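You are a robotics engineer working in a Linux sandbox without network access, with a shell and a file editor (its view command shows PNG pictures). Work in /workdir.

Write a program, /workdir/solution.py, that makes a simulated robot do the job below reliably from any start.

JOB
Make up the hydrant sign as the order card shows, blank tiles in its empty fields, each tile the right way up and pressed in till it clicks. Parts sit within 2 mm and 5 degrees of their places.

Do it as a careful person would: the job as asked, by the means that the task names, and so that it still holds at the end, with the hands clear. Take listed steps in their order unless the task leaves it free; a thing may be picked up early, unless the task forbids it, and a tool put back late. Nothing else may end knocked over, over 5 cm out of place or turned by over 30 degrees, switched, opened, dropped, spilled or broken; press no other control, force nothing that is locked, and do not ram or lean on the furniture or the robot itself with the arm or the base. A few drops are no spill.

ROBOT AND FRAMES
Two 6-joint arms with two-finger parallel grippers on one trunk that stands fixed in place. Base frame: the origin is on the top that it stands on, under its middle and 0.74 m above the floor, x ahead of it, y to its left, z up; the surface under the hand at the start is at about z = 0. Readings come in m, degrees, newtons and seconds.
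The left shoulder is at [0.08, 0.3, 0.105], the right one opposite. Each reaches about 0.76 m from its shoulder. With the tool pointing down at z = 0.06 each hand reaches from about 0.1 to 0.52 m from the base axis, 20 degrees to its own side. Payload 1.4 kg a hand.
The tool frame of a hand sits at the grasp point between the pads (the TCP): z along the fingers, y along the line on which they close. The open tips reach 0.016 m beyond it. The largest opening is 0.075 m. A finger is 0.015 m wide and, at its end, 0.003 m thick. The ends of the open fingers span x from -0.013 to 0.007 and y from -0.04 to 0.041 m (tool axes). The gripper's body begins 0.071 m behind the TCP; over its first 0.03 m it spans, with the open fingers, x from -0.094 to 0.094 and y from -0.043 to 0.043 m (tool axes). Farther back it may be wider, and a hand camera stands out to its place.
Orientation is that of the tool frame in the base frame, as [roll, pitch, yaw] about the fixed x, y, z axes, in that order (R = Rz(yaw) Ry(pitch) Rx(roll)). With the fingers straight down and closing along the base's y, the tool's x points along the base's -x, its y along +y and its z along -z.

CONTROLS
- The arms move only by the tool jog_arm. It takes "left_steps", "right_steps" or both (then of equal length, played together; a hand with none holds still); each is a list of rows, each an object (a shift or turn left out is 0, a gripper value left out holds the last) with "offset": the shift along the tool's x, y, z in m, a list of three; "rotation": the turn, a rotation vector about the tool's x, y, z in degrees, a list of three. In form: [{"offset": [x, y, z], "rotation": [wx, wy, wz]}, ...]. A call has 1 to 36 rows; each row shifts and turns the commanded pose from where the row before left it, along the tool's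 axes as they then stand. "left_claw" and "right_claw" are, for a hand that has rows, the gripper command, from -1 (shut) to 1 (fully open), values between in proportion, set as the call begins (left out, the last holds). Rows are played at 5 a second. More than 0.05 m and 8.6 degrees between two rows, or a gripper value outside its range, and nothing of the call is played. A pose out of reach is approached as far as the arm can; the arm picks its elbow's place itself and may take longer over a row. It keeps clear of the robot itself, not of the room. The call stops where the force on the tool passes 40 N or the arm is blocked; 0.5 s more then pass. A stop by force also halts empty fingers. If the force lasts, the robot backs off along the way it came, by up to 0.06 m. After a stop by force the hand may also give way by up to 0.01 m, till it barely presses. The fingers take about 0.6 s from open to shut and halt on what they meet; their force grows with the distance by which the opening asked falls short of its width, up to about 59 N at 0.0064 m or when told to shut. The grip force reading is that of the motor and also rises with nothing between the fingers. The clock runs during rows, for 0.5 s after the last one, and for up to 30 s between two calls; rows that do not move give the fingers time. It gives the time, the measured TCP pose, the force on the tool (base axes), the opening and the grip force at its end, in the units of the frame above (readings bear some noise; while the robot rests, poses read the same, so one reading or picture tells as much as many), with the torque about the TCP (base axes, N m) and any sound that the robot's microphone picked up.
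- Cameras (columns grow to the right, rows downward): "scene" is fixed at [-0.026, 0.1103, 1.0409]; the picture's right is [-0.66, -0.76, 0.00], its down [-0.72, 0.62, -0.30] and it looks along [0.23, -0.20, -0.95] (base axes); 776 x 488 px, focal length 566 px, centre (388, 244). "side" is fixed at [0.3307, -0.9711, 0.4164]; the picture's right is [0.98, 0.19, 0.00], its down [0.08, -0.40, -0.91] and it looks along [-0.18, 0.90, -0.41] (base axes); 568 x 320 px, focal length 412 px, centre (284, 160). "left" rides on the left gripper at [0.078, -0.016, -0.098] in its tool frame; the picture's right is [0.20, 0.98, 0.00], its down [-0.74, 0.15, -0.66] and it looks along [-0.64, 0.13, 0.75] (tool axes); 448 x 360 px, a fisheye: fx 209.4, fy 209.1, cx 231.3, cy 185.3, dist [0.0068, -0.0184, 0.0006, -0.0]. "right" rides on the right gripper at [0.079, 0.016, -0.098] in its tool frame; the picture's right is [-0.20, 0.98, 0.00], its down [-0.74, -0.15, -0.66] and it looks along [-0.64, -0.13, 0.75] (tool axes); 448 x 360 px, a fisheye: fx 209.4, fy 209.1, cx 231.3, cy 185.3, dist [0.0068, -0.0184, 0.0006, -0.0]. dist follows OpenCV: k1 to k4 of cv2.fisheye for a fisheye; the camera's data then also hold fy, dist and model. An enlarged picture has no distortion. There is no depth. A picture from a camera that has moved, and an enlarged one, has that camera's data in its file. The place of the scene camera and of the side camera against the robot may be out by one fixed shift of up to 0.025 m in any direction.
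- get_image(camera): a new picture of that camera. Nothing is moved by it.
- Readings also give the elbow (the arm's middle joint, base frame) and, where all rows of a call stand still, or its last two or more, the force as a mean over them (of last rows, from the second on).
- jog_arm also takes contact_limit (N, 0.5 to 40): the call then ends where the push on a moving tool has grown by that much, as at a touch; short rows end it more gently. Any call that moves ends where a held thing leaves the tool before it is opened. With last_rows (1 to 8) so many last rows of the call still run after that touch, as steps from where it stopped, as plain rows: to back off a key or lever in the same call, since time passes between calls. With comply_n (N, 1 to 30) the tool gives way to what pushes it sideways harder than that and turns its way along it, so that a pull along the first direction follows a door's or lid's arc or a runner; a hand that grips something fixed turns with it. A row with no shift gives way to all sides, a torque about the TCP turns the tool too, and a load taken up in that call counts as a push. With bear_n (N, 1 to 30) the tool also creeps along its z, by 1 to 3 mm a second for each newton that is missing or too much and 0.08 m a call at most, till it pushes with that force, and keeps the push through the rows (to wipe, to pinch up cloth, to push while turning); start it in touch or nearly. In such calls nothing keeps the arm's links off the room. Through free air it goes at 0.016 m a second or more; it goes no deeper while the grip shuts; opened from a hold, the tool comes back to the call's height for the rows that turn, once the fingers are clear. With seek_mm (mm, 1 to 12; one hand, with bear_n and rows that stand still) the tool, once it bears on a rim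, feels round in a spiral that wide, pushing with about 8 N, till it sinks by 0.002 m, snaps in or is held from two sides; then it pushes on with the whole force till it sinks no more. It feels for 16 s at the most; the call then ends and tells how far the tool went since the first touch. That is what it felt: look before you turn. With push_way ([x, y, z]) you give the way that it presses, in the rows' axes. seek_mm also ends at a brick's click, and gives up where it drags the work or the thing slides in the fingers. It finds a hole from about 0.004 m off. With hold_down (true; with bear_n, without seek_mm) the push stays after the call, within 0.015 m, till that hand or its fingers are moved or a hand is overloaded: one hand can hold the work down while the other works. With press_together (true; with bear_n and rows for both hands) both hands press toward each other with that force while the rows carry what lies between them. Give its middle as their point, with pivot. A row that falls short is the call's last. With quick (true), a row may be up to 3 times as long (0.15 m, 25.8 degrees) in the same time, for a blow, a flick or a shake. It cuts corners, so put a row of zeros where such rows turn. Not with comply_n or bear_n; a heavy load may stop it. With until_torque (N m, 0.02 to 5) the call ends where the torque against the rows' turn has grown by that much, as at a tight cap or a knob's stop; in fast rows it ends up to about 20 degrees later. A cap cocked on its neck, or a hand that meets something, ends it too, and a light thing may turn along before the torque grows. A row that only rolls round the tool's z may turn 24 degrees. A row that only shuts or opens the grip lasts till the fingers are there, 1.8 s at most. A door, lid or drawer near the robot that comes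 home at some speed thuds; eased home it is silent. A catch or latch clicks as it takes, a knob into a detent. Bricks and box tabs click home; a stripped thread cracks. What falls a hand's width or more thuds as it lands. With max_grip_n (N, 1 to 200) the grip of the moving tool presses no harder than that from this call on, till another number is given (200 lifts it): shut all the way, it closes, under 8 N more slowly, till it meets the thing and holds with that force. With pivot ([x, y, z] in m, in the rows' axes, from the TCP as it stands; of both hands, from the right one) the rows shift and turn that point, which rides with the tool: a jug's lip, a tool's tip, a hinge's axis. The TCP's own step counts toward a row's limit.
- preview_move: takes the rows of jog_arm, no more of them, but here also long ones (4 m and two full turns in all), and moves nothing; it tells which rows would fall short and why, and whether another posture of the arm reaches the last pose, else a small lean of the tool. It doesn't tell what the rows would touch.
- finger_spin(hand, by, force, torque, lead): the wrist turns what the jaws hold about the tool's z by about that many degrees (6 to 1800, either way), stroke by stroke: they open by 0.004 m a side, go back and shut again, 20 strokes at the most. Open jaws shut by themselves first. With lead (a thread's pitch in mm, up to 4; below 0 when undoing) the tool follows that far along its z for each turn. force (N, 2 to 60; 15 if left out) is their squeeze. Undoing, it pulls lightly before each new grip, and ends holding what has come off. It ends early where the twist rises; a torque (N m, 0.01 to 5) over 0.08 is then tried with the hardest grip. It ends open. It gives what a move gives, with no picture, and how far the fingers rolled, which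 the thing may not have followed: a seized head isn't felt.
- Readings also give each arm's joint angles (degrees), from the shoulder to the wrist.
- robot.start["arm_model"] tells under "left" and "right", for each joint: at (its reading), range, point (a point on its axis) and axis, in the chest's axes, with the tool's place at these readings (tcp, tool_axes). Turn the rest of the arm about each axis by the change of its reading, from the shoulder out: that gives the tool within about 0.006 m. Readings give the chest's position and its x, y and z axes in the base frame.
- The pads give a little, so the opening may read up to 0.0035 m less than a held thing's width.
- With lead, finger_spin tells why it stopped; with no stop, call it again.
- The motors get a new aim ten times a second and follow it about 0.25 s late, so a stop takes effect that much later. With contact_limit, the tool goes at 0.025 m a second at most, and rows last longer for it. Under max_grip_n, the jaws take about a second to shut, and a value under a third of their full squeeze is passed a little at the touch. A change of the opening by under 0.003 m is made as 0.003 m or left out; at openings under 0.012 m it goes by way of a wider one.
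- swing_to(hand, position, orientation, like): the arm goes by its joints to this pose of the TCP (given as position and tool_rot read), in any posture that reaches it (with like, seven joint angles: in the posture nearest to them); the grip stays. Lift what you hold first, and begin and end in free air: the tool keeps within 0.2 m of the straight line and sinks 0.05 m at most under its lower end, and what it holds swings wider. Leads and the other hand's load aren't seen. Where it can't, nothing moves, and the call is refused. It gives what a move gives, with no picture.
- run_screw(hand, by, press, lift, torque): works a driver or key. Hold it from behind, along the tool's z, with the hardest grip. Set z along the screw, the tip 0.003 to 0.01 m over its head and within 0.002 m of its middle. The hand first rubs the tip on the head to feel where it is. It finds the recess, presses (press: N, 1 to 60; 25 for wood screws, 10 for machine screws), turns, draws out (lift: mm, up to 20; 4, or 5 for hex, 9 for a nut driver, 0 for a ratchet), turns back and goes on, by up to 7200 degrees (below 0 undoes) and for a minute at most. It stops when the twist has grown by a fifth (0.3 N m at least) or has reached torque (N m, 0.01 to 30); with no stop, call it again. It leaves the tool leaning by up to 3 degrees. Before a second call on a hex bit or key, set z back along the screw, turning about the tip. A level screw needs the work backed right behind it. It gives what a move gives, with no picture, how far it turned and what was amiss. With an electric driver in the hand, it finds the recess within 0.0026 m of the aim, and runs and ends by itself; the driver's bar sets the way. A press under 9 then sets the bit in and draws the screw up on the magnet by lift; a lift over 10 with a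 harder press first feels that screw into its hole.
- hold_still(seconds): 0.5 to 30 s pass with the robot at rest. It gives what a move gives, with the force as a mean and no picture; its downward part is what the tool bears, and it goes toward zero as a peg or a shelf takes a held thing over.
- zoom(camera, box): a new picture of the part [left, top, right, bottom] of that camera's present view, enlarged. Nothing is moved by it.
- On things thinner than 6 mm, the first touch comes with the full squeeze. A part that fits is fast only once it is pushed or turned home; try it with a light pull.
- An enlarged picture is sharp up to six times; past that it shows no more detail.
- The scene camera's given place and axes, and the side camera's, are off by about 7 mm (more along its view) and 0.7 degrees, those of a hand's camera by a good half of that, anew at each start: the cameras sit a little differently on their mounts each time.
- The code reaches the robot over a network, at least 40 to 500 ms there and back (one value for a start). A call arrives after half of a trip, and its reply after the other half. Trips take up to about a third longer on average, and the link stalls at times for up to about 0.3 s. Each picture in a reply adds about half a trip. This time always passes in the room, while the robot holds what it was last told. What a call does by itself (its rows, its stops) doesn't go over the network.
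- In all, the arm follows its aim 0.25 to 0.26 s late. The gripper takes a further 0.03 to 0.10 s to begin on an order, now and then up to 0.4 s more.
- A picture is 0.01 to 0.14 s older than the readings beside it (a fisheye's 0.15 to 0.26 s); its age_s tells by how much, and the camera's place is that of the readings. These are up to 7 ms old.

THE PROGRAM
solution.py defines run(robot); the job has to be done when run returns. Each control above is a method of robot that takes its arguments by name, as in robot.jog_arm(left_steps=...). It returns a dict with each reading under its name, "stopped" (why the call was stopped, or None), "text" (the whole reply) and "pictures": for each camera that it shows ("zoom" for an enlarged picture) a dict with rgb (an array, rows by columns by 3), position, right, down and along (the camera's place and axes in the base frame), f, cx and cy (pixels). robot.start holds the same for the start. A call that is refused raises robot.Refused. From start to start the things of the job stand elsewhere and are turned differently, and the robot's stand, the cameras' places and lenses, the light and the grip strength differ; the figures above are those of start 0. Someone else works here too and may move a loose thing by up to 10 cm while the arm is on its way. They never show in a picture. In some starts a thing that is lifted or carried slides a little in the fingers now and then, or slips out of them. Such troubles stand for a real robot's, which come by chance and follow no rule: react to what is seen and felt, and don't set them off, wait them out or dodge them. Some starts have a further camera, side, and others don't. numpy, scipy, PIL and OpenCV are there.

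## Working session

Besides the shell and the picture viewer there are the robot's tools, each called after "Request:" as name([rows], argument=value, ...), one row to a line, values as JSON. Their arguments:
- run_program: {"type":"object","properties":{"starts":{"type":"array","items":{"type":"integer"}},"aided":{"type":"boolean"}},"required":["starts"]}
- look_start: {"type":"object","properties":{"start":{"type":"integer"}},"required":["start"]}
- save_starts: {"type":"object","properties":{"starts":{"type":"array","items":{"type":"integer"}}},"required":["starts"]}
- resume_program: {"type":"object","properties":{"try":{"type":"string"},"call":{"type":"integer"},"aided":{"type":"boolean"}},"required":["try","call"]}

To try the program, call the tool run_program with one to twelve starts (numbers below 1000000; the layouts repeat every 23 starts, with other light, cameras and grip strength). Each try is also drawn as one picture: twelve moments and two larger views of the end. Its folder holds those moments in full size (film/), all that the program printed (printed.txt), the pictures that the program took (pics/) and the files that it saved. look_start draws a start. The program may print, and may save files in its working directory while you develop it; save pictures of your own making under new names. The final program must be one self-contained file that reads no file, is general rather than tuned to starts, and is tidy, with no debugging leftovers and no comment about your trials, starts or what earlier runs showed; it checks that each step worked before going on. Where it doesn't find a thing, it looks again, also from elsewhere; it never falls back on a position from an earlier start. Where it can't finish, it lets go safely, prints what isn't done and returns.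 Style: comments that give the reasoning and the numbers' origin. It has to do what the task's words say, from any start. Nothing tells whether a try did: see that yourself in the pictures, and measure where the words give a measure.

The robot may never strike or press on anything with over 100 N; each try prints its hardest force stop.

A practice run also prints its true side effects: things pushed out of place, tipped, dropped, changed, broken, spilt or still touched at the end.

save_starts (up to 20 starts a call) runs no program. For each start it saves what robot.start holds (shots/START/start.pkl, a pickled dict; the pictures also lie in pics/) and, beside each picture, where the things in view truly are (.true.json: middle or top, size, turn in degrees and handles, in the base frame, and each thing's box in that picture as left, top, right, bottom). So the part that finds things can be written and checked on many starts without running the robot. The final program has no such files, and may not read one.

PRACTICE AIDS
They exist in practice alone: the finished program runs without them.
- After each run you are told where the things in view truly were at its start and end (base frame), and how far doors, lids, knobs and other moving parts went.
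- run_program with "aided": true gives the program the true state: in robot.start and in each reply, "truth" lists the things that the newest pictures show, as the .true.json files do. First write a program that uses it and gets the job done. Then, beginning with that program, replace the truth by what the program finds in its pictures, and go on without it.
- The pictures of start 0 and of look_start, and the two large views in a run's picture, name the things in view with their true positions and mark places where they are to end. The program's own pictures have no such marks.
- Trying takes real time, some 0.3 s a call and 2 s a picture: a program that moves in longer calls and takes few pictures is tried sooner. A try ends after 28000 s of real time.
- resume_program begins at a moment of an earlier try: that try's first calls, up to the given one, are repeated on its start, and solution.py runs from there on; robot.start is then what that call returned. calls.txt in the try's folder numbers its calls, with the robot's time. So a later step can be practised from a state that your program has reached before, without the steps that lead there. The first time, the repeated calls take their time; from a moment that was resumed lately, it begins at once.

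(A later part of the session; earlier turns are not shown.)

Request:
run_program(starts=[67,104,106,107,108,109,110,111,112,113,114,115])

```text
start 67: the program ran to its end; ended at 1309 s after 885 calls; force stops 0; side effects: none; picture: runs/037_start67/film.png
truly, at the start (base frame, m): letter tile middle [0.125, -0.161, 0.005], turned 145.0 degrees; digit tile middle [0.33, 0.33, 0.005], turned -67.0 degrees; digit tile middle [0.389, -0.245, 0.005], turned 39.0 degrees; digit tile middle [0.137, 0.084, 0.005], turned -98.0 degrees; number tile middle [0.406, -0.321, 0.005], turned -39.0 degrees; digit tile middle [0.222, -0.272, 0.005], turned -92.0 degrees; digit tile middle [0.274, 0.164, 0.005], turned -78.0 degrees; comma tile middle [0.173, 0.283, 0.005], turned -70.0 degrees; digit tile middle [0.326, -0.26, 0.005], turned -108.0 degrees; blank tile middle [0.312, -0.203, 0.005], turned -102.0 degrees; blank tile middle [0.298, 0.277, 0.005], turned -74.0 degrees; narrow blank tile middle [0.059, -0.171, 0.005], turned -44.0 degrees; blank tile middle [0.138, 0.197, 0.005], turned -60.0 degrees; blank tile middle [0.376, 0.245, 0.005], turned -98.0 degrees; digit tile middle [0.202, 0.189, 0.005], turned -94.0 degrees; comma tile middle [0.208, -0.341, 0.005], turned -53.0 degrees
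truly, at the end (base frame, m): letter tile middle [0.374, 0.067, 0.017], turned -90.0 degrees; digit tile middle [0.374, 0.03, 0.017], turned -90.0 degrees; digit tile middle [0.374, 0.002, 0.017], turned -90.0 degrees; digit tile middle [0.374, -0.025, 0.017], turned -90.0 degrees; number tile middle [0.378, -0.092, 0.017], turned -90.0 degrees; digit tile middle [0.315, 0.069, 0.017], turned -90.0 degrees; digit tile middle [0.315, 0.041, 0.017], turned -90.0 degrees; comma tile middle [0.315, 0.02, 0.017], turned -90.0 degrees; digit tile middle [0.315, -0.001, 0.017], turned -90.0 degrees; blank tile middle [0.315, -0.067, 0.017], turned -90.0 degrees; blank tile middle [0.315, -0.039, 0.017], turned -90.0 degrees; narrow blank tile middle [0.315, -0.088, 0.017], turned -89.0 degrees; blank tile middle [0.263, 0.015, 0.017], turned -90.0 degrees; blank tile middle [0.315, -0.109, 0.017], turned 90.0 degrees; digit tile middle [0.263, -0.013, 0.017], turned -90.0 degrees; comma tile middle [0.263, -0.034, 0.017], turned -91.0 degrees
Done: every tile has snapped in, and the sign reads as the card does.

start 104: the program ran to its end; ended at 1245 s after 773 calls; force stops 0; side effects: none; picture: runs/037_start104/film.png
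truly, at the start (base frame, m): letter tile middle [0.206, -0.347, 0.005], turned -112.0 degrees; digit tile middle [0.313, 0.263, 0.005], turned -62.0 degrees; digit tile middle [0.383, -0.277, 0.005], turned -92.0 degrees; digit tile middle [0.118, 0.023, 0.005], turned -109.0 degrees; number tile middle [0.451, -0.403, 0.005], turned 114.0 degrees; digit tile middle [0.386, -0.349, 0.005], turned -160.0 degrees; digit tile middle [0.258, 0.127, 0.005], turned -80.0 degrees; comma tile middle [0.236, 0.178, 0.005], turned -90.0 degrees; digit tile middle [0.285, -0.313, 0.005], turned -92.0 degrees; blank tile middle [0.291, -0.254, 0.005], turned -84.0 degrees; blank tile middle [0.392, 0.178, 0.005], turned -78.0 degrees; narrow blank tile middle [0.212, -0.28, 0.005], turned 117.0 degrees; blank tile middle [0.168, 0.187, 0.005], turned -97.0 degrees; blank tile middle [0.455, 0.215, 0.005], turned -102.0 degrees; digit tile middle [0.185, 0.127, 0.005], turned -100.0 degrees; comma tile middle [0.24, -0.48, 0.005], turned 136.0 degrees
truly, at the end (base frame, m): letter tile middle [0.374, 0.016, 0.017], turned -90.0 degrees; digit tile middle [0.374, -0.02, 0.017], turned -89.0 degrees; digit tile middle [0.374, -0.048, 0.017], turned -90.0 degrees; digit tile middle [0.374, -0.075, 0.017], turned -90.0 degrees; number tile middle [0.378, -0.142, 0.017], turned -90.0 degrees; digit tile middle [0.315, 0.018, 0.017], turned -90.0 degrees; digit tile middle [0.315, -0.009, 0.017], turned -90.0 degrees; comma tile middle [0.315, -0.03, 0.017], turned -91.0 degrees; digit tile middle [0.315, -0.051, 0.017], turned -90.0 degrees; blank tile middle [0.315, -0.117, 0.017], turned -90.0 degrees; blank tile middle [0.315, -0.089, 0.017], turned -90.0 degrees; narrow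 blank tile middle [0.315, -0.138, 0.017], turned 90.0 degrees; blank tile middle [0.315, -0.159, 0.017], turned 90.0 degrees; blank tile middle [0.263, -0.035, 0.017], turned 90.0 degrees; digit tile middle [0.263, -0.063, 0.017], turned -90.0 degrees; comma tile middle [0.263, -0.084, 0.017], turned -90.0 degrees
Done: every tile has snapped in, and the sign reads as the card does.

start 106: the program ran to its end; ended at 1917 s after 1192 calls; force stops 0; side effects: none; picture: runs/037_start106/film.png
truly, at the start (base frame, m): letter tile middle [0.133, -0.109, 0.005], turned -82.0 degrees; digit tile middle [0.317, 0.381, 0.005], turned -83.0 degrees; digit tile middle [0.381, -0.155, 0.005], turned -87.0 degrees; digit tile middle [0.162, 0.164, 0.005], turned -103.0 degrees; number tile middle [0.46, -0.173, 0.005], turned -30.0 degrees; digit tile middle [0.385, -0.221, 0.005], turned -94.0 degrees; digit tile middle [0.301, 0.278, 0.005], turned -93.0 degrees; comma tile middle [0.128, 0.371, 0.005], turned -120.0 degrees; digit tile middle [0.229, -0.147, 0.005], turned -129.0 degrees; blank tile middle [0.289, -0.149, 0.005], turned -69.0 degrees; blank tile middle [0.383, 0.326, 0.005], turned -87.0 degrees; narrow blank tile middle [0.151, 0.076, 0.005], turned 55.0 degrees; blank tile middle [0.244, 0.322, 0.005], turned -79.0 degrees; blank tile middle [0.442, 0.41, 0.005], turned -66.0 degrees; digit tile middle [0.312, 0.33, 0.005], turned -85.0 degrees; comma tile middle [0.244, -0.231, 0.005], turned -67.0 degrees
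truly, at the end (base frame, m): letter tile middle [0.374, 0.167, 0.017], turned -90.0 degrees; digit tile middle [0.374, 0.13, 0.017], turned -90.0 degrees; digit tile middle [0.374, 0.102, 0.017], turned -90.0 degrees; digit tile middle [0.374, 0.075, 0.017], turned -90.0 degrees; number tile middle [0.378, 0.008, 0.017], turned -90.0 degrees; digit tile middle [0.315, 0.169, 0.017], turned -90.0 degrees; digit tile middle [0.315, 0.141, 0.017], turned -90.0 degrees; comma tile middle [0.315, 0.12, 0.017], turned -90.0 degrees; digit tile middle [0.315, 0.099, 0.017], turned -90.0 degrees; blank tile middle [0.315, -0.009, 0.017], turned -90.0 degrees; blank tile middle [0.315, 0.061, 0.017], turned 90.0 degrees; narrow blank tile middle [0.315, 0.012, 0.017], turned 91.0 degrees; blank tile middle [0.315, 0.033, 0.017], turned 90.0 degrees; blank tile middle [0.263, 0.115, 0.017], turned 90.0 degrees; digit tile middle [0.263, 0.087, 0.017], turned -90.0 degrees; comma tile middle [0.263, 0.066, 0.017], turned -90.0 degrees
Done: every tile has snapped in, and the sign reads as the card does.

start 107: the program ran to its end; ended at 1497 s after 847 calls; force stops 0; side effects: none; picture: runs/037_start107/film.png
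truly, at the start (base frame, m): letter tile middle [0.218, -0.347, 0.005], turned -117.0 degrees; digit tile middle [0.257, 0.23, 0.005], turned -105.0 degrees; digit tile middle [0.375, -0.286, 0.005], turned -37.0 degrees; digit tile middle [0.13, 0.054, 0.005], turned -73.0 degrees; number tile middle [0.476, -0.371, 0.005], turned 40.0 degrees; digit tile middle [0.406, -0.362, 0.005], turned -92.0 degrees; digit tile middle [0.27, 0.126, 0.005], turned -89.0 degrees; comma tile middle [0.258, 0.344, 0.005], turned -11.0 degrees; digit tile middle [0.293, -0.309, 0.005], turned -86.0 degrees; blank tile middle [0.294, -0.249, 0.005], turned -98.0 degrees; blank tile middle [0.394, 0.171, 0.005], turned -85.0 degrees; narrow blank tile middle [0.084, -0.144, 0.005], turned 100.0 degrees; blank tile middle [0.143, 0.151, 0.005], turned -102.0 degrees; blank tile middle [0.384, 0.279, 0.005], turned -62.0 degrees; digit tile middle [0.337, 0.208, 0.005], turned -102.0 degrees; comma tile middle [0.274, -0.36, 0.005], turned -131.0 degrees
truly, at the end (base frame, m): letter tile middle [0.374, 0.017, 0.017], turned -90.0 degrees; digit tile middle [0.315, 0.019, 0.017], turned -91.0 degrees; digit tile middle [0.374, -0.048, 0.017], turned -90.0 degrees; digit tile middle [0.374, -0.075, 0.017], turned -90.0 degrees; number tile middle [0.378, -0.142, 0.017], turned -90.0 degrees; digit tile middle [0.374, -0.021, 0.017], turned -90.0 degrees; digit tile middle [0.315, -0.009, 0.017], turned -90.0 degrees; comma tile middle [0.315, -0.03, 0.017], turned -89.0 degrees; digit tile middle [0.315, -0.051, 0.017], turned -90.0 degrees; blank tile middle [0.315, -0.117, 0.017], turned 90.0 degrees; blank tile middle [0.315, -0.089, 0.017], turned -90.0 degrees; narrow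 blank tile middle [0.315, -0.138, 0.017], turned 90.0 degrees; blank tile middle [0.263, -0.035, 0.017], turned -90.0 degrees; blank tile middle [0.315, -0.159, 0.017], turned -90.0 degrees; digit tile middle [0.263, -0.063, 0.017], turned -90.0 degrees; comma tile middle [0.263, -0.084, 0.017], turned -90.0 degrees
Done: every tile has snapped in, and the sign reads as the card does.

start 108: the program ran to its end; ended at 1681 s after 942 calls; force stops 0; side effects: none; picture: runs/037_start108/film.png
truly, at the start (base frame, m): letter tile middle [0.244, -0.193, 0.005], turned 99.0 degrees; digit tile middle [0.309, 0.344, 0.005], turned -135.0 degrees; digit tile middle [0.38, -0.205, 0.005], turned -75.0 degrees; digit tile middle [0.149, 0.124, 0.005], turned -57.0 degrees; number tile middle [0.482, -0.133, 0.005], turned 87.0 degrees; digit tile middle [0.354, -0.264, 0.005], turned -72.0 degrees; digit tile middle [0.29, 0.22, 0.005], turned -70.0 degrees; comma tile middle [0.15, 0.318, 0.005], turned 8.0 degrees; digit tile middle [0.215, -0.246, 0.005], turned -99.0 degrees; blank tile middle [0.321, -0.153, 0.005], turned -88.0 degrees; blank tile middle [0.403, 0.276, 0.005], turned -100.0 degrees; narrow blank tile middle [0.085, -0.12, 0.005], turned 166.0 degrees; blank tile middle [0.213, 0.226, 0.005], turned -108.0 degrees; blank tile middle [0.479, 0.261, 0.005], turned -91.0 degrees; digit tile middle [0.263, 0.278, 0.005], turned -79.0 degrees; comma tile middle [0.23, -0.322, 0.005], turned -110.0 degrees
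truly, at the end (base frame, m): letter tile middle [0.374, 0.117, 0.017], turned -90.0 degrees; digit tile middle [0.374, 0.08, 0.017], turned -90.0 degrees; digit tile middle [0.374, 0.052, 0.017], turned -90.0 degrees; digit tile middle [0.374, 0.025, 0.017], turned -90.0 degrees; number tile middle [0.378, -0.042, 0.017], turned -90.0 degrees; digit tile middle [0.315, 0.119, 0.017], turned -90.0 degrees; digit tile middle [0.315, 0.091, 0.017], turned -90.0 degrees; comma tile middle [0.315, 0.07, 0.017], turned -90.0 degrees; digit tile middle [0.315, 0.049, 0.017], turned -90.0 degrees; blank tile middle [0.263, 0.065, 0.017], turned -90.0 degrees; blank tile middle [0.315, -0.058, 0.017], turned -90.0 degrees; narrow blank tile middle [0.315, -0.038, 0.017], turned -90.0 degrees; blank tile middle [0.315, 0.011, 0.017], turned -90.0 degrees; blank tile middle [0.315, -0.017, 0.017], turned 90.0 degrees; digit tile middle [0.263, 0.037, 0.017], turned -90.0 degrees; comma tile middle [0.263, 0.016, 0.017], turned -90.0 degrees
Done: every tile has snapped in, and the sign reads as the card does.

start 109: the program ran to its end; ended at 1767 s after 1018 calls; force stops 0; side effects: none; picture: runs/037_start109/film.png
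truly, at the start (base frame, m): letter tile middle [0.119, -0.205, 0.005], turned 65.0 degrees; digit tile middle [0.251, 0.293, 0.005], turned -97.0 degrees; digit tile middle [0.392, -0.202, 0.005], turned -74.0 degrees; digit tile middle [0.155, 0.171, 0.005], turned -73.0 degrees; number tile middle [0.381, -0.285, 0.005], turned 1.0 degrees; digit tile middle [0.187, -0.241, 0.005], turned -103.0 degrees; digit tile middle [0.31, 0.166, 0.005], turned -91.0 degrees; comma tile middle [0.192, 0.353, 0.005], turned -10.0 degrees; digit tile middle [0.313, -0.294, 0.005], turned -100.0 degrees; blank tile middle [0.29, -0.233, 0.005], turned -82.0 degrees; blank tile middle [0.441, 0.169, 0.005], turned -65.0 degrees; narrow blank tile middle [0.104, -0.048, 0.005], turned -25.0 degrees; blank tile middle [0.225, 0.215, 0.005], turned -103.0 degrees; blank tile middle [0.402, 0.301, 0.005], turned -83.0 degrees; digit tile middle [0.366, 0.236, 0.005], turned -118.0 degrees; comma tile middle [0.181, -0.38, 0.005], turned -86.0 degrees
truly, at the end (base frame, m): letter tile middle [0.374, 0.067, 0.017], turned -90.0 degrees; digit tile middle [0.374, 0.03, 0.017], turned -90.0 degrees; digit tile middle [0.374, 0.002, 0.017], turned -90.0 degrees; digit tile middle [0.374, -0.025, 0.017], turned -90.0 degrees; number tile middle [0.378, -0.092, 0.017], turned -90.0 degrees; digit tile middle [0.315, 0.069, 0.017], turned -90.0 degrees; digit tile middle [0.315, 0.041, 0.017], turned -90.0 degrees; comma tile middle [0.315, 0.02, 0.017], turned -90.0 degrees; digit tile middle [0.315, -0.001, 0.017], turned -89.0 degrees; blank tile middle [0.315, -0.067, 0.017], turned -90.0 degrees; blank tile middle [0.315, -0.109, 0.017], turned -90.0 degrees; narrow blank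 tile middle [0.315, -0.088, 0.017], turned -90.0 degrees; blank tile middle [0.263, 0.015, 0.017], turned -90.0 degrees; blank tile middle [0.315, -0.039, 0.017], turned 90.0 degrees; digit tile middle [0.263, -0.013, 0.017], turned -90.0 degrees; comma tile middle [0.263, -0.034, 0.017], turned -90.0 degrees
Done: every tile has snapped in, and the sign reads as the card does.

start 110: the program ran to its end; ended at 1371 s after 919 calls; force stops 0; side effects: none; picture: runs/037_start110/film.png
truly, at the start (base frame, m): letter tile middle [0.179, -0.247, 0.005], turned -93.0 degrees; digit tile middle [0.189, 0.281, 0.005], turned -72.0 degrees; digit tile middle [0.383, -0.212, 0.005], turned -93.0 degrees; digit tile middle [0.146, 0.133, 0.005], turned -75.0 degrees; number tile middle [0.383, -0.367, 0.005], turned 129.0 degrees; digit tile middle [0.254, -0.319, 0.005], turned -50.0 degrees; digit tile middle [0.289, 0.173, 0.005], turned -48.0 degrees; comma tile middle [0.303, 0.326, 0.005], turned 82.0 degrees; digit tile middle [0.366, -0.265, 0.005], turned -72.0 degrees; blank tile middle [0.256, -0.251, 0.005], turned -95.0 degrees; blank tile middle [0.393, 0.229, 0.005], turned -78.0 degrees; narrow blank tile middle [0.124, -0.141, 0.005], turned 25.0 degrees; blank tile middle [0.142, 0.221, 0.005], turned -124.0 degrees; blank tile middle [0.36, 0.289, 0.005], turned -94.0 degrees; digit tile middle [0.217, 0.182, 0.005], turned -93.0 degrees; comma tile middle [0.198, -0.432, 0.005], turned -1.0 degrees
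truly, at the end (base frame, m): letter tile middle [0.374, 0.067, 0.017], turned -90.0 degrees; digit tile middle [0.374, 0.029, 0.017], turned -90.0 degrees; digit tile middle [0.374, 0.002, 0.017], turned -90.0 degrees; digit tile middle [0.374, -0.025, 0.017], turned -90.0 degrees; number tile middle [0.378, -0.092, 0.017], turned -90.0 degrees; digit tile middle [0.315, 0.069, 0.017], turned -90.0 degrees; digit tile middle [0.315, 0.041, 0.017], turned -90.0 degrees; comma tile middle [0.315, 0.02, 0.017], turned -90.0 degrees; digit tile middle [0.315, -0.001, 0.017], turned -90.0 degrees; blank tile middle [0.315, -0.067, 0.017], turned 90.0 degrees; blank tile middle [0.315, -0.039, 0.017], turned -90.0 degrees; narrow blank tile middle [0.315, -0.088, 0.017], turned 90.0 degrees; blank tile middle [0.315, -0.109, 0.017], turned -90.0 degrees; blank tile middle [0.263, 0.015, 0.017], turned -90.0 degrees; digit tile middle [0.263, -0.013, 0.017], turned -90.0 degrees; comma tile middle [0.263, -0.034, 0.017], turned -90.0 degrees
Done: every tile has snapped in, and the sign reads as the card does.

start 111: the program ran to its end; ended at 1903 s after 1327 calls; force stops 0; side effects: none; picture: runs/037_start111/film.png
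truly, at the start (base frame, m): letter tile middle [0.182, -0.457, 0.005], turned 64.0 degrees; digit tile middle [0.274, 0.101, 0.005], turned -95.0 degrees; digit tile middle [0.372, -0.437, 0.005], turned -28.0 degrees; digit tile middle [0.164, -0.02, 0.005], turned -86.0 degrees; number tile middle [0.402, -0.547, 0.005], turned -102.0 degrees; digit tile middle [0.196, -0.592, 0.005], turned -14.0 degrees; digit tile middle [0.244, -0.031, 0.005], turned -72.0 degrees; comma tile middle [0.096, 0.027, 0.005], turned 158.0 degrees; digit tile middle [0.306, -0.478, 0.005], turned -118.0 degrees; blank tile middle [0.24, -0.41, 0.005], turned -89.0 degrees; blank tile middle [0.393, 0.029, 0.005], turned -65.0 degrees; narrow blank tile middle [0.148, -0.283, 0.005], turned 0.0 degrees; blank tile middle [0.315, -0.032, 0.005], turned -73.0 degrees; blank tile middle [0.419, 0.123, 0.005], turned -98.0 degrees; digit tile middle [0.231, 0.048, 0.005], turned -87.0 degrees; comma tile middle [0.079, -0.476, 0.005], turned 18.0 degrees
truly, at the end (base frame, m): letter tile middle [0.374, -0.134, 0.017], turned -90.0 degrees; digit tile middle [0.315, -0.131, 0.017], turned -90.0 degrees; digit tile middle [0.374, -0.198, 0.017], turned -90.0 degrees; digit tile middle [0.374, -0.225, 0.017], turned -90.0 degrees; number tile middle [0.378, -0.292, 0.017], turned -90.0 degrees; digit tile middle [0.374, -0.17, 0.017], turned -90.0 degrees; digit tile middle [0.315, -0.159, 0.017], turned -90.0 degrees; comma tile middle [0.263, -0.234, 0.017], turned -90.0 degrees; digit tile middle [0.315, -0.201, 0.017], turned -89.0 degrees; blank tile middle [0.24, -0.41, 0.005], turned -89.0 degrees; blank tile middle [0.393, 0.029, 0.005], turned -65.0 degrees; narrow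 blank tile middle [0.201, -0.164, 0.005], turned -19.0 degrees; blank tile middle [0.263, -0.185, 0.017], turned -90.0 degrees; blank tile middle [0.419, 0.123, 0.005], turned -98.0 degrees; digit tile middle [0.263, -0.213, 0.017], turned -90.0 degrees; comma tile middle [0.315, -0.18, 0.017], turned -90.0 degrees
Stopped: no tile for an open field is in reach.
Not done: these fields, counted in reading order, are not as the card shows: 10, 11, 12, 13.

start 112: the program ran to its end; ended at 1352 s after 891 calls; force stops 0; side effects: none; picture: runs/037_start112/film.png
truly, at the start (base frame, m): letter tile middle [0.18, -0.193, 0.005], turned -90.0 degrees; digit tile middle [0.377, 0.426, 0.005], turned -93.0 degrees; digit tile middle [0.41, -0.137, 0.005], turned -68.0 degrees; digit tile middle [0.131, 0.216, 0.005], turned -64.0 degrees; number tile middle [0.476, -0.183, 0.005], turned 28.0 degrees; digit tile middle [0.199, -0.139, 0.005], turned -92.0 degrees; digit tile middle [0.265, 0.261, 0.005], turned 152.0 degrees; comma tile middle [0.223, 0.435, 0.005], turned 53.0 degrees; digit tile middle [0.381, -0.191, 0.005], turned -75.0 degrees; blank tile middle [0.274, -0.148, 0.005], turned -16.0 degrees; blank tile middle [0.412, 0.328, 0.005], turned -81.0 degrees; narrow blank tile middle [0.129, -0.007, 0.005], turned 97.0 degrees; blank tile middle [0.318, 0.386, 0.005], turned -80.0 degrees; blank tile middle [0.415, 0.381, 0.005], turned -102.0 degrees; digit tile middle [0.204, 0.303, 0.005], turned -94.0 degrees; comma tile middle [0.282, -0.249, 0.005], turned 126.0 degrees
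truly, at the end (base frame, m): letter tile middle [0.374, 0.167, 0.017], turned -90.0 degrees; digit tile middle [0.374, 0.129, 0.017], turned -90.0 degrees; digit tile middle [0.374, 0.102, 0.017], turned -90.0 degrees; digit tile middle [0.374, 0.075, 0.017], turned 90.0 degrees; number tile middle [0.378, 0.008, 0.017], turned -90.0 degrees; digit tile middle [0.315, 0.169, 0.017], turned -90.0 degrees; digit tile middle [0.315, 0.141, 0.017], turned -90.0 degrees; comma tile middle [0.315, 0.12, 0.017], turned -89.0 degrees; digit tile middle [0.315, 0.099, 0.017], turned -90.0 degrees; blank tile middle [0.263, 0.115, 0.017], turned 91.0 degrees; blank tile middle [0.315, -0.008, 0.017], turned 90.0 degrees; narrow blank tile middle [0.315, 0.012, 0.017], turned 90.0 degrees; blank tile middle [0.315, 0.061, 0.017], turned 90.0 degrees; blank tile middle [0.315, 0.033, 0.017], turned -90.0 degrees; digit tile middle [0.263, 0.087, 0.017], turned -90.0 degrees; comma tile middle [0.263, 0.066, 0.017], turned -91.0 degrees
Done: every tile has snapped in, and the sign reads as the card does.

start 113: the program ran to its end; ended at 1380 s after 895 calls; force stops 0; side effects: none; picture: runs/037_start113/film.png
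truly, at the start (base frame, m): letter tile middle [0.125, -0.161, 0.005], turned 145.0 degrees; digit tile middle [0.33, 0.33, 0.005], turned -67.0 degrees; digit tile middle [0.389, -0.245, 0.005], turned 39.0 degrees; digit tile middle [0.137, 0.084, 0.005], turned -98.0 degrees; number tile middle [0.406, -0.321, 0.005], turned -39.0 degrees; digit tile middle [0.222, -0.272, 0.005], turned -92.0 degrees; digit tile middle [0.274, 0.164, 0.005], turned -78.0 degrees; comma tile middle [0.173, 0.283, 0.005], turned -70.0 degrees; digit tile middle [0.326, -0.26, 0.005], turned -108.0 degrees; blank tile middle [0.312, -0.203, 0.005], turned -102.0 degrees; blank tile middle [0.298, 0.277, 0.005], turned -74.0 degrees; narrow blank tile middle [0.059, -0.171, 0.005], turned -44.0 degrees; blank tile middle [0.138, 0.197, 0.005], turned -60.0 degrees; blank tile middle [0.376, 0.245, 0.005], turned -98.0 degrees; digit tile middle [0.202, 0.189, 0.005], turned -94.0 degrees; comma tile middle [0.208, -0.341, 0.005], turned -53.0 degrees
truly, at the end (base frame, m): letter tile middle [0.374, 0.067, 0.017], turned -90.0 degrees; digit tile middle [0.374, 0.03, 0.017], turned -90.0 degrees; digit tile middle [0.374, 0.002, 0.017], turned -91.0 degrees; digit tile middle [0.374, -0.025, 0.017], turned -90.0 degrees; number tile middle [0.378, -0.092, 0.017], turned -90.0 degrees; digit tile middle [0.315, 0.069, 0.017], turned -90.0 degrees; digit tile middle [0.315, 0.041, 0.017], turned -90.0 degrees; comma tile middle [0.263, -0.034, 0.017], turned -90.0 degrees; digit tile middle [0.315, -0.001, 0.017], turned -90.0 degrees; blank tile middle [0.315, -0.067, 0.017], turned 90.0 degrees; blank tile middle [0.315, -0.039, 0.017], turned -90.0 degrees; narrow blank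 tile middle [0.315, -0.088, 0.017], turned -90.0 degrees; blank tile middle [0.315, -0.109, 0.017], turned -90.0 degrees; blank tile middle [0.263, 0.015, 0.017], turned -90.0 degrees; digit tile middle [0.263, -0.013, 0.017], turned -90.0 degrees; comma tile middle [0.315, 0.02, 0.017], turned -90.0 degrees
Done: every tile has snapped in, and the sign reads as the card does.

start 114: the program ran to its end; ended at 1669 s after 1030 calls; force stops 0; side effects: none; picture: runs/037_start114/film.png
truly, at the start (base frame, m): letter tile middle [0.128, -0.423, 0.005], turned -45.0 degrees; digit tile middle [0.283, 0.128, 0.005], turned -157.0 degrees; digit tile middle [0.445, -0.402, 0.005], turned -149.0 degrees; digit tile middle [0.147, -0.078, 0.005], turned -61.0 degrees; number tile middle [0.362, -0.556, 0.005], turned 18.0 degrees; digit tile middle [0.164, -0.604, 0.005], turned 91.0 degrees; digit tile middle [0.226, -0.024, 0.005], turned -57.0 degrees; comma tile middle [0.103, -0.028, 0.005], turned 69.0 degrees; digit tile middle [0.401, -0.473, 0.005], turned -69.0 degrees; blank tile middle [0.327, -0.453, 0.005], turned -75.0 degrees; blank tile middle [0.458, -0.054, 0.005], turned -67.0 degrees; narrow blank tile middle [0.165, -0.309, 0.005], turned -76.0 degrees; blank tile middle [0.214, 0.054, 0.005], turned -100.0 degrees; blank tile middle [0.468, 0.067, 0.005], turned -98.0 degrees; digit tile middle [0.407, 0.026, 0.005], turned -64.0 degrees; comma tile middle [0.14, -0.488, 0.005], turned 102.0 degrees
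truly, at the end (base frame, m): letter tile middle [0.374, -0.134, 0.017], turned -90.0 degrees; digit tile middle [0.315, -0.132, 0.017], turned -91.0 degrees; digit tile middle [0.374, -0.198, 0.017], turned -90.0 degrees; digit tile middle [0.374, -0.225, 0.017], turned -90.0 degrees; number tile middle [0.378, -0.292, 0.017], turned -90.0 degrees; digit tile middle [0.374, -0.171, 0.017], turned -90.0 degrees; digit tile middle [0.315, -0.159, 0.017], turned -89.0 degrees; comma tile middle [0.263, -0.234, 0.017], turned -90.0 degrees; digit tile middle [0.315, -0.201, 0.017], turned -90.0 degrees; blank tile middle [0.315, -0.267, 0.017], turned 90.0 degrees; blank tile middle [0.263, -0.185, 0.017], turned -89.0 degrees; narrow blank tile middle [0.315, -0.288, 0.017], turned -90.0 degrees; blank tile middle [0.315, -0.239, 0.017], turned 90.0 degrees; blank tile middle [0.315, -0.309, 0.017], turned 90.0 degrees; digit tile middle [0.263, -0.213, 0.017], turned -90.0 degrees; comma tile middle [0.315, -0.18, 0.017], turned -91.0 degrees
Done: every tile has snapped in, and the sign reads as the card does.

start 115: the program ran to its end; ended at 1645 s after 980 calls; force stops 0; side effects: none; picture: runs/037_start115/film.png
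truly, at the start (base frame, m): letter tile middle [0.227, -0.402, 0.005], turned -122.0 degrees; digit tile middle [0.286, 0.223, 0.005], turned -123.0 degrees; digit tile middle [0.422, -0.304, 0.005], turned 138.0 degrees; digit tile middle [0.239, 0.068, 0.005], turned -87.0 degrees; number tile middle [0.434, -0.367, 0.005], turned -141.0 degrees; digit tile middle [0.343, -0.495, 0.005], turned 63.0 degrees; digit tile middle [0.305, 0.08, 0.005], turned -82.0 degrees; comma tile middle [0.35, 0.312, 0.005], turned -173.0 degrees; digit tile middle [0.343, -0.407, 0.005], turned -96.0 degrees; blank tile middle [0.275, -0.35, 0.005], turned -74.0 degrees; blank tile middle [0.391, 0.128, 0.005], turned -103.0 degrees; narrow blank tile middle [0.117, -0.221, 0.005], turned 65.0 degrees; blank tile middle [0.15, 0.069, 0.005], turned -55.0 degrees; blank tile middle [0.37, 0.21, 0.005], turned -76.0 degrees; digit tile middle [0.25, 0.163, 0.005], turned -57.0 degrees; comma tile middle [0.108, -0.514, 0.005], turned -169.0 degrees
truly, at the end (base frame, m): letter tile middle [0.374, -0.034, 0.017], turned -90.0 degrees; digit tile middle [0.315, -0.032, 0.017], turned -90.0 degrees; digit tile middle [0.374, -0.098, 0.017], turned -90.0 degrees; digit tile middle [0.374, -0.125, 0.017], turned -90.0 degrees; number tile middle [0.378, -0.192, 0.017], turned -90.0 degrees; digit tile middle [0.374, -0.071, 0.017], turned -90.0 degrees; digit tile middle [0.315, -0.059, 0.017], turned -90.0 degrees; comma tile middle [0.263, -0.134, 0.017], turned -90.0 degrees; digit tile middle [0.315, -0.101, 0.017], turned -90.0 degrees; blank tile middle [0.315, -0.167, 0.017], turned -90.0 degrees; blank tile middle [0.315, -0.209, 0.017], turned 90.0 degrees; narrow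 blank tile middle [0.315, -0.188, 0.017], turned -90.0 degrees; blank tile middle [0.263, -0.085, 0.017], turned -90.0 degrees; blank tile middle [0.315, -0.139, 0.017], turned 90.0 degrees; digit tile middle [0.263, -0.113, 0.017], turned -90.0 degrees; comma tile middle [0.315, -0.08, 0.017], turned -90.0 degrees
Done: every tile has snapped in, and the sign reads as the card does.
```

```bash
cd /workdir; for d in runs/037*; do echo $d $(grep -c TROUBLE $d/out.txt) plans $(grep -c PLAN $d/out.txt) other $(grep -c "OTHER WAY" $d/out.txt) tips $(grep -c " tips " $d/out.txt) rms $(grep " cal " $d/out.txt | awk '{print $NF}' | sort -n | tail -1); done; grep -h TROUBLE runs/037*/out.txt | sed 's/.*Trouble: //' | sort | uniq -c; grep -E "PLAN|TROUBLE|survey|INSPECT|RAKE|refused|too near|STRAY|SUSPECT|FETCH" runs/037_start111/out.txt | cut -c1-190 | tail -75
```

```text
runs/037_start104 0 plans 21 other 1 tips 6 rms 0.96
runs/037_start106 7 plans 31 other 0 tips 6 rms 0.99
runs/037_start107 1 plans 26 other 0 tips 11 rms 0.95
runs/037_start108 2 plans 51 other 0 tips 11 rms 0.97
runs/037_start109 2 plans 33 other 0 tips 16 rms 0.97
runs/037_start110 1 plans 39 other 0 tips 6 rms 0.95
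runs/037_start111 8 plans 52 other 0 tips 6 rms 0.78
runs/037_start112 0 plans 32 other 0 tips 9 rms 1.09
runs/037_start113 0 plans 32 other 0 tips 12 rms 0.96
runs/037_start114 3 plans 49 other 0 tips 4 rms 1.01
runs/037_start115 0 plans 29 other 0 tips 9 rms 1.0
runs/037_start67 0 plans 28 other 0 tips 9 rms 1.09
      1 a tile does not go into its recess
      1 a tile has gone from under the hand
      1 a tile has shifted in the fingers
      2 a tile has slipped from the fingers
      4 a tile is not where it was seen
     13 no tile for an open field is in reach
      2 the right arm was stopped on its way
[646 943s] PLAN right (12.0, 38.0) [  62.56 -169.44   -7.3    -0.      0.     89.86] 270 [ 17.26  17.26 -88.79] [-117.74 -174.4    -7.3     0.      0.      0.  ]
[647 943s] refused
[647 943s] PLAN right (12.0, 38.0) [  62.56 -169.44   -7.3    -0.      0.     89.86] 90 [ 11.77 -11.77  89.44] [-117.74 -174.4    -7.3     0.      0.    180.  ]
[648 943s] refused
[648 943s] PLAN right (12.0, 38.0) [  62.56 -169.44   -7.3    -0.      0.     89.86] 180 [-34.35   0.   176.69] [-117.74 -174.4    -7.3     0.      0.    180.  ]
[649 943s] refused
[649 943s] PLAN right (12.0, 38.0) [  62.56 -169.44   -7.3    -0.      0.     89.86] 90 [  0.   0. 105.] [-117.74 -174.4    -7.3     0.      0.      0.  ]
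[650 943s] refused
[650 943s] PLAN right (12.0, 38.0) [  62.56 -169.44   -7.3    -0.      0.     89.86] 270 [  0.   0. -75.] [-117.74 -174.4    -7.3     0.      0.      0.  ]
[651 943s] refused
[651 943s] PLAN right (12.0, 38.0) [  62.56 -169.44   -7.3    -0.      0.     89.86] 90 [-17.26  17.26  88.79] [-117.74 -174.4    -7.3     0.      0.    180.  ]
[652 943s] refused
[652 943s] PLAN right (12.0, 38.0) [  62.56 -169.44   -7.3    -0.      0.     89.86] 270 [ -9.81 -12.79 -74.55] [-117.74 -174.4    -7.3     0.      0.      0.  ]
[653 943s] refused
[653 943s] PLAN right (12.0, 38.0) [  62.56 -169.44   -7.3    -0.      0.     89.86] 90 [ 13.73 -10.54 104.32] [-117.74 -174.4    -7.3     0.      0.    180.  ]
[654 943s] refused
[654 943s] PLAN right (12.0, 38.0) [  62.56 -169.44   -7.3    -0.      0.     89.86] 90 [-20.13  15.44 103.54] [-117.74 -174.4    -7.3     0.      0.    180.  ]
[655 943s] refused
[655 943s] PLAN right (12.0, 38.0) [  62.56 -169.44   -7.3    -0.      0.     89.86] 270 [-19.61 -19.61 -88.44] [-117.74 -174.4    -7.3     0.      0.     45.  ]
[661 954s] too near
[661 954s] PLAN right (12.0, 38.0) [  64.63 -170.67   -7.3     0.      0.     90.03] 90 [ 0.  0. 75.] [-117.74 -174.4    -7.3     0.      0.      0.  ]
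[662 954s] refused
[662 954s] PLAN right (12.0, 38.0) [  64.63 -170.67   -7.3     0.      0.     90.03] 270 [  -0.   -0. -105.] [-117.74 -174.4    -7.3     0.      0.      0.  ]
[663 954s] refused
[663 954s] PLAN right (12.0, 38.0) [  64.63 -170.67   -7.3     0.      0.     90.03] 90 [  9.81 -12.79  74.55] [-117.74 -174.4    -7.3     0.      0.    180.  ]
[664 954s] refused
[664 954s] PLAN right (12.0, 38.0) [  64.63 -170.67   -7.3     0.      0.     90.03] 270 [ -13.73  -10.54 -104.32] [-117.74 -174.4    -7.3     0.      0.      0.  ]
[665 954s] refused
[665 954s] PLAN right (12.0, 38.0) [  64.63 -170.67   -7.3     0.      0.     90.03] 270 [  20.13   15.44 -103.54] [-117.74 -174.4    -7.3     0.      0.      0.  ]
[666 954s] refused
[666 954s] PLAN right (12.0, 38.0) [  64.63 -170.67   -7.3     0.      0.     90.03] 90 [  0.   0. 118.] [-117.74 -174.4    -7.3     0.      0.      0.  ]
[667 954s] refused
[667 954s] TROUBLE <run_path>.Trouble: no tile for an open field is in reach
[678 964s] survey [((12.0, 38.0), array([-219., -273.]), np.float64(0.38))]
[683 972s] RAKE right (12.0, 38.0) [  64.63 -170.67  -16.3 ] [-1.  0.  0.] 4.5 -60 15
[689 988s] TROUBLE <run_path>.Trouble: no tile for an open field is in reach
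[700 996s] survey [((12.0, 38.0), array([-219., -271.]), np.float64(0.38))]
[700 996s] PLAN right (12.0, 38.0) [   8.13 -178.04   -7.3    -0.      0.    105.64] 180 [  0.   0. 180.] (11, 0)
[702 1003s] refused
[702 1003s] PLAN right (12.0, 38.0) [   8.13 -178.04   -7.3    -0.      0.    105.64] 90 [ 0.  0. 90.] [-117.74 -174.4    -7.3     0.      0.      0.  ]
[703 1003s] refused
[703 1003s] PLAN right (12.0, 38.0) [   8.13 -178.04   -7.3    -0.      0.    105.64] 270 [ -0.  -0. -90.] [-117.74 -174.4    -7.3     0.      0.      0.  ]
[709 1012s] too near
[709 1012s] PLAN right (12.0, 38.0) [   8.37 -177.83   -7.3     0.      0.    105.9 ] 270 [-11.77 -11.77 -89.44] [-117.74 -174.4    -7.3     0.      0.      0.  ]
[723 1029s] TROUBLE <run_path>.Trouble: the right arm was stopped on its way
[734 1037s] survey [((9.0, 50.0, 24.0), array([-211., -273.]), np.float64(0.35))]
[735 1037s] STRAY 0.76 [ -56.32 -110.9    -7.3     0.      0.     94.41] {11}
[821 1155s] INSPECT right (25.0, 38.0) [-248.9    74.49   -7.3     0.      0.     25.  ]
[830 1175s] INSPECT left (25.0, 38.0) [-342.71  100.13   -7.3     0.     -0.    172.02]
[839 1191s] INSPECT right (25.0, 38.0) [189.59 -78.03  -7.3    0.     0.     0.95]
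[843 1200s] TROUBLE <run_path>.Trouble: no tile for an open field is in reach
[854 1210s] survey [((12.0, 38.0), array([-219., -272.]), np.float64(0.38))]
[855 1210s] STRAY 0.74 [ -56.96 -116.57   -7.3     0.      0.     71.02] {11}
[941 1328s] INSPECT right (25.0, 38.0) [-248.88   74.49   -7.3     0.      0.     25.05]
[950 1348s] INSPECT left (25.0, 38.0) [-342.71  100.06   -7.3     0.     -0.    172.04]
[959 1364s] INSPECT right (25.0, 38.0) [189.62 -78.15  -7.3    0.     0.     1.09]
[963 1373s] TROUBLE <run_path>.Trouble: no tile for an open field is in reach
[974 1383s] survey [((12.0, 38.0), array([-219., -273.]), np.float64(0.4))]
[975 1383s] STRAY 0.74 [ -56.97 -116.56   -7.3     0.      0.     71.04] {11}
[1061 1501s] INSPECT right (25.0, 38.0) [-248.88   74.48   -7.3     0.      0.     25.03]
[1070 1521s] INSPECT left (25.0, 38.0) [-342.72  100.12   -7.3     0.     -0.    171.96]
[1079 1536s] INSPECT right (25.0, 38.0) [189.61 -78.14  -7.3    0.     0.     1.07]
[1083 1546s] TROUBLE <run_path>.Trouble: no tile for an open field is in reach
[1094 1556s] survey [((9.0, 38.0, 25.0), array([-207., -274.]), np.float64(0.35))]
[1095 1556s] STRAY 0.73 [ -56.98 -116.56   -7.3     0.      0.     71.  ] {11}
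[1181 1674s] INSPECT right (25.0, 38.0) [-248.88   74.48   -7.3     0.      0.     25.  ]
[1190 1694s] INSPECT left (25.0, 38.0) [-342.72  100.04   -7.3     0.     -0.    172.09]
[1199 1710s] INSPECT right (25.0, 38.0) [189.61 -78.07  -7.3    0.     0.     1.03]
[1203 1719s] TROUBLE <run_path>.Trouble: no tile for an open field is in reach
[1214 1729s] survey [((12.0, 38.0), array([-217., -273.]), np.float64(0.35))]
[1215 1729s] STRAY 0.73 [ -56.96 -116.57   -7.3     0.      0.     71.01] {11}
[1301 1848s] INSPECT right (25.0, 38.0) [-248.88   74.49   -7.3     0.      0.     25.01]
[1310 1867s] INSPECT left (25.0, 38.0) [-342.71  100.14   -7.3     0.     -0.    171.95]
[1319 1883s] INSPECT right (25.0, 38.0) [189.62 -78.15  -7.3    0.     0.     1.08]
[1323 1893s] TROUBLE <run_path>.Trouble: no tile for an open field is in reach
```

```bash
cd /workdir; grep -E "PLAN|TROUBLE|seen|OTHER" runs/037_start112/out.txt | cut -c1-170 | grep -B6 -A3 "(3, "
```

```text
[717 1081s] PLAN right (50.0, 24.0) [262.17 157.46  -7.3    0.    -0.   117.96] 90 [ 0.  0. 90.] [265.98 143.32  -7.3    0.     0.   -45.  ]
[722 1089s] seen 1.0 [-4.99 -3.22 -2.37 -0.05 -0.    0.07] (50.0, 24.0) rise -0.1
[734 1111s] PLAN right (50.0, 24.0) [266.83 140.    -7.3    0.     0.   -45.26] 0 [0. 0. 0.] (4, 0)
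[739 1117s] seen 1.0 [ 2.31  2.33 -1.74 -0.   -0.02 -0.48] (50.0, 24.0) rise 0.05
[771 1166s] PLAN left (25.0, 38.0) [190.71 -37.28  -7.3    0.     0.   -44.89] 0 [0. 0. 0.] (2, 0)
[777 1177s] seen 1.0 [ 2.36  0.42  3.14  0.    0.04 -0.2 ] (25.0, 38.0) rise 0.23
[803 1217s] PLAN left (25.0, 38.0) [-136.56 -186.88   -7.3     0.     -0.     26.56] 180 [  0.   0. 180.] (3, 0)
[805 1218s] PLAN left (25.0, 38.0) [ 192.22 -118.35   -7.3     0.      0.    -44.97] 180 [  0.   0. 180.] (8, 0)
[810 1228s] seen 1.0 [ 2.27  3.65  5.27  0.   -0.05  0.04] (25.0, 38.0) rise 0.17
[834 1266s] PLAN left (25.0, 38.0) [-136.56 -186.88   -7.3     0.     -0.     26.56] 90 [ 0.  0. 90.] [ -45.97 -145.63   -7.3     0.      0.      0.  ]
--
[838 1268s] PLAN left (25.0, 38.0) [-136.56 -186.88   -7.3     0.     -0.     26.56] 180 [-34.35   0.   176.69] [ -45.97 -145.63   -7.3     0.      0.      0.  ]
[839 1268s] PLAN left (25.0, 38.0) [-136.56 -186.88   -7.3     0.     -0.     26.56] 270 [ 17.26  17.26 -88.79] [ -45.97 -145.63   -7.3     0.      0.      0.  ]
[840 1268s] PLAN left (25.0, 38.0) [-136.56 -186.88   -7.3     0.     -0.     26.56] 90 [  0.   0. 105.] [ -45.97 -145.63   -7.3     0.      0.      0.  ]
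[841 1268s] PLAN left (25.0, 38.0) [-136.56 -186.88   -7.3     0.     -0.     26.56] 270 [  0.   0. -75.] [ -45.97 -145.63   -7.3     0.      0.      0.  ]
[842 1268s] PLAN left (25.0, 38.0) [-136.56 -186.88   -7.3     0.     -0.     26.56] 270 [-11.77 -11.77 -89.44] [ -45.97 -145.63   -7.3     0.      0.    180.  ]
[847 1277s] seen 1.0 [-4.63 -3.27 -0.93  0.01 -0.   -0.1 ] (25.0, 38.0) rise 0.0
[861 1305s] PLAN left (25.0, 38.0) [ -44.41 -146.72   -7.3     0.      0.    179.98] 0 [0. 0. 0.] (3, 180)
[866 1313s] seen 1.0 [ 0.02 -1.64  1.11  0.    0.03  0.22] (25.0, 38.0) rise 0.0
```

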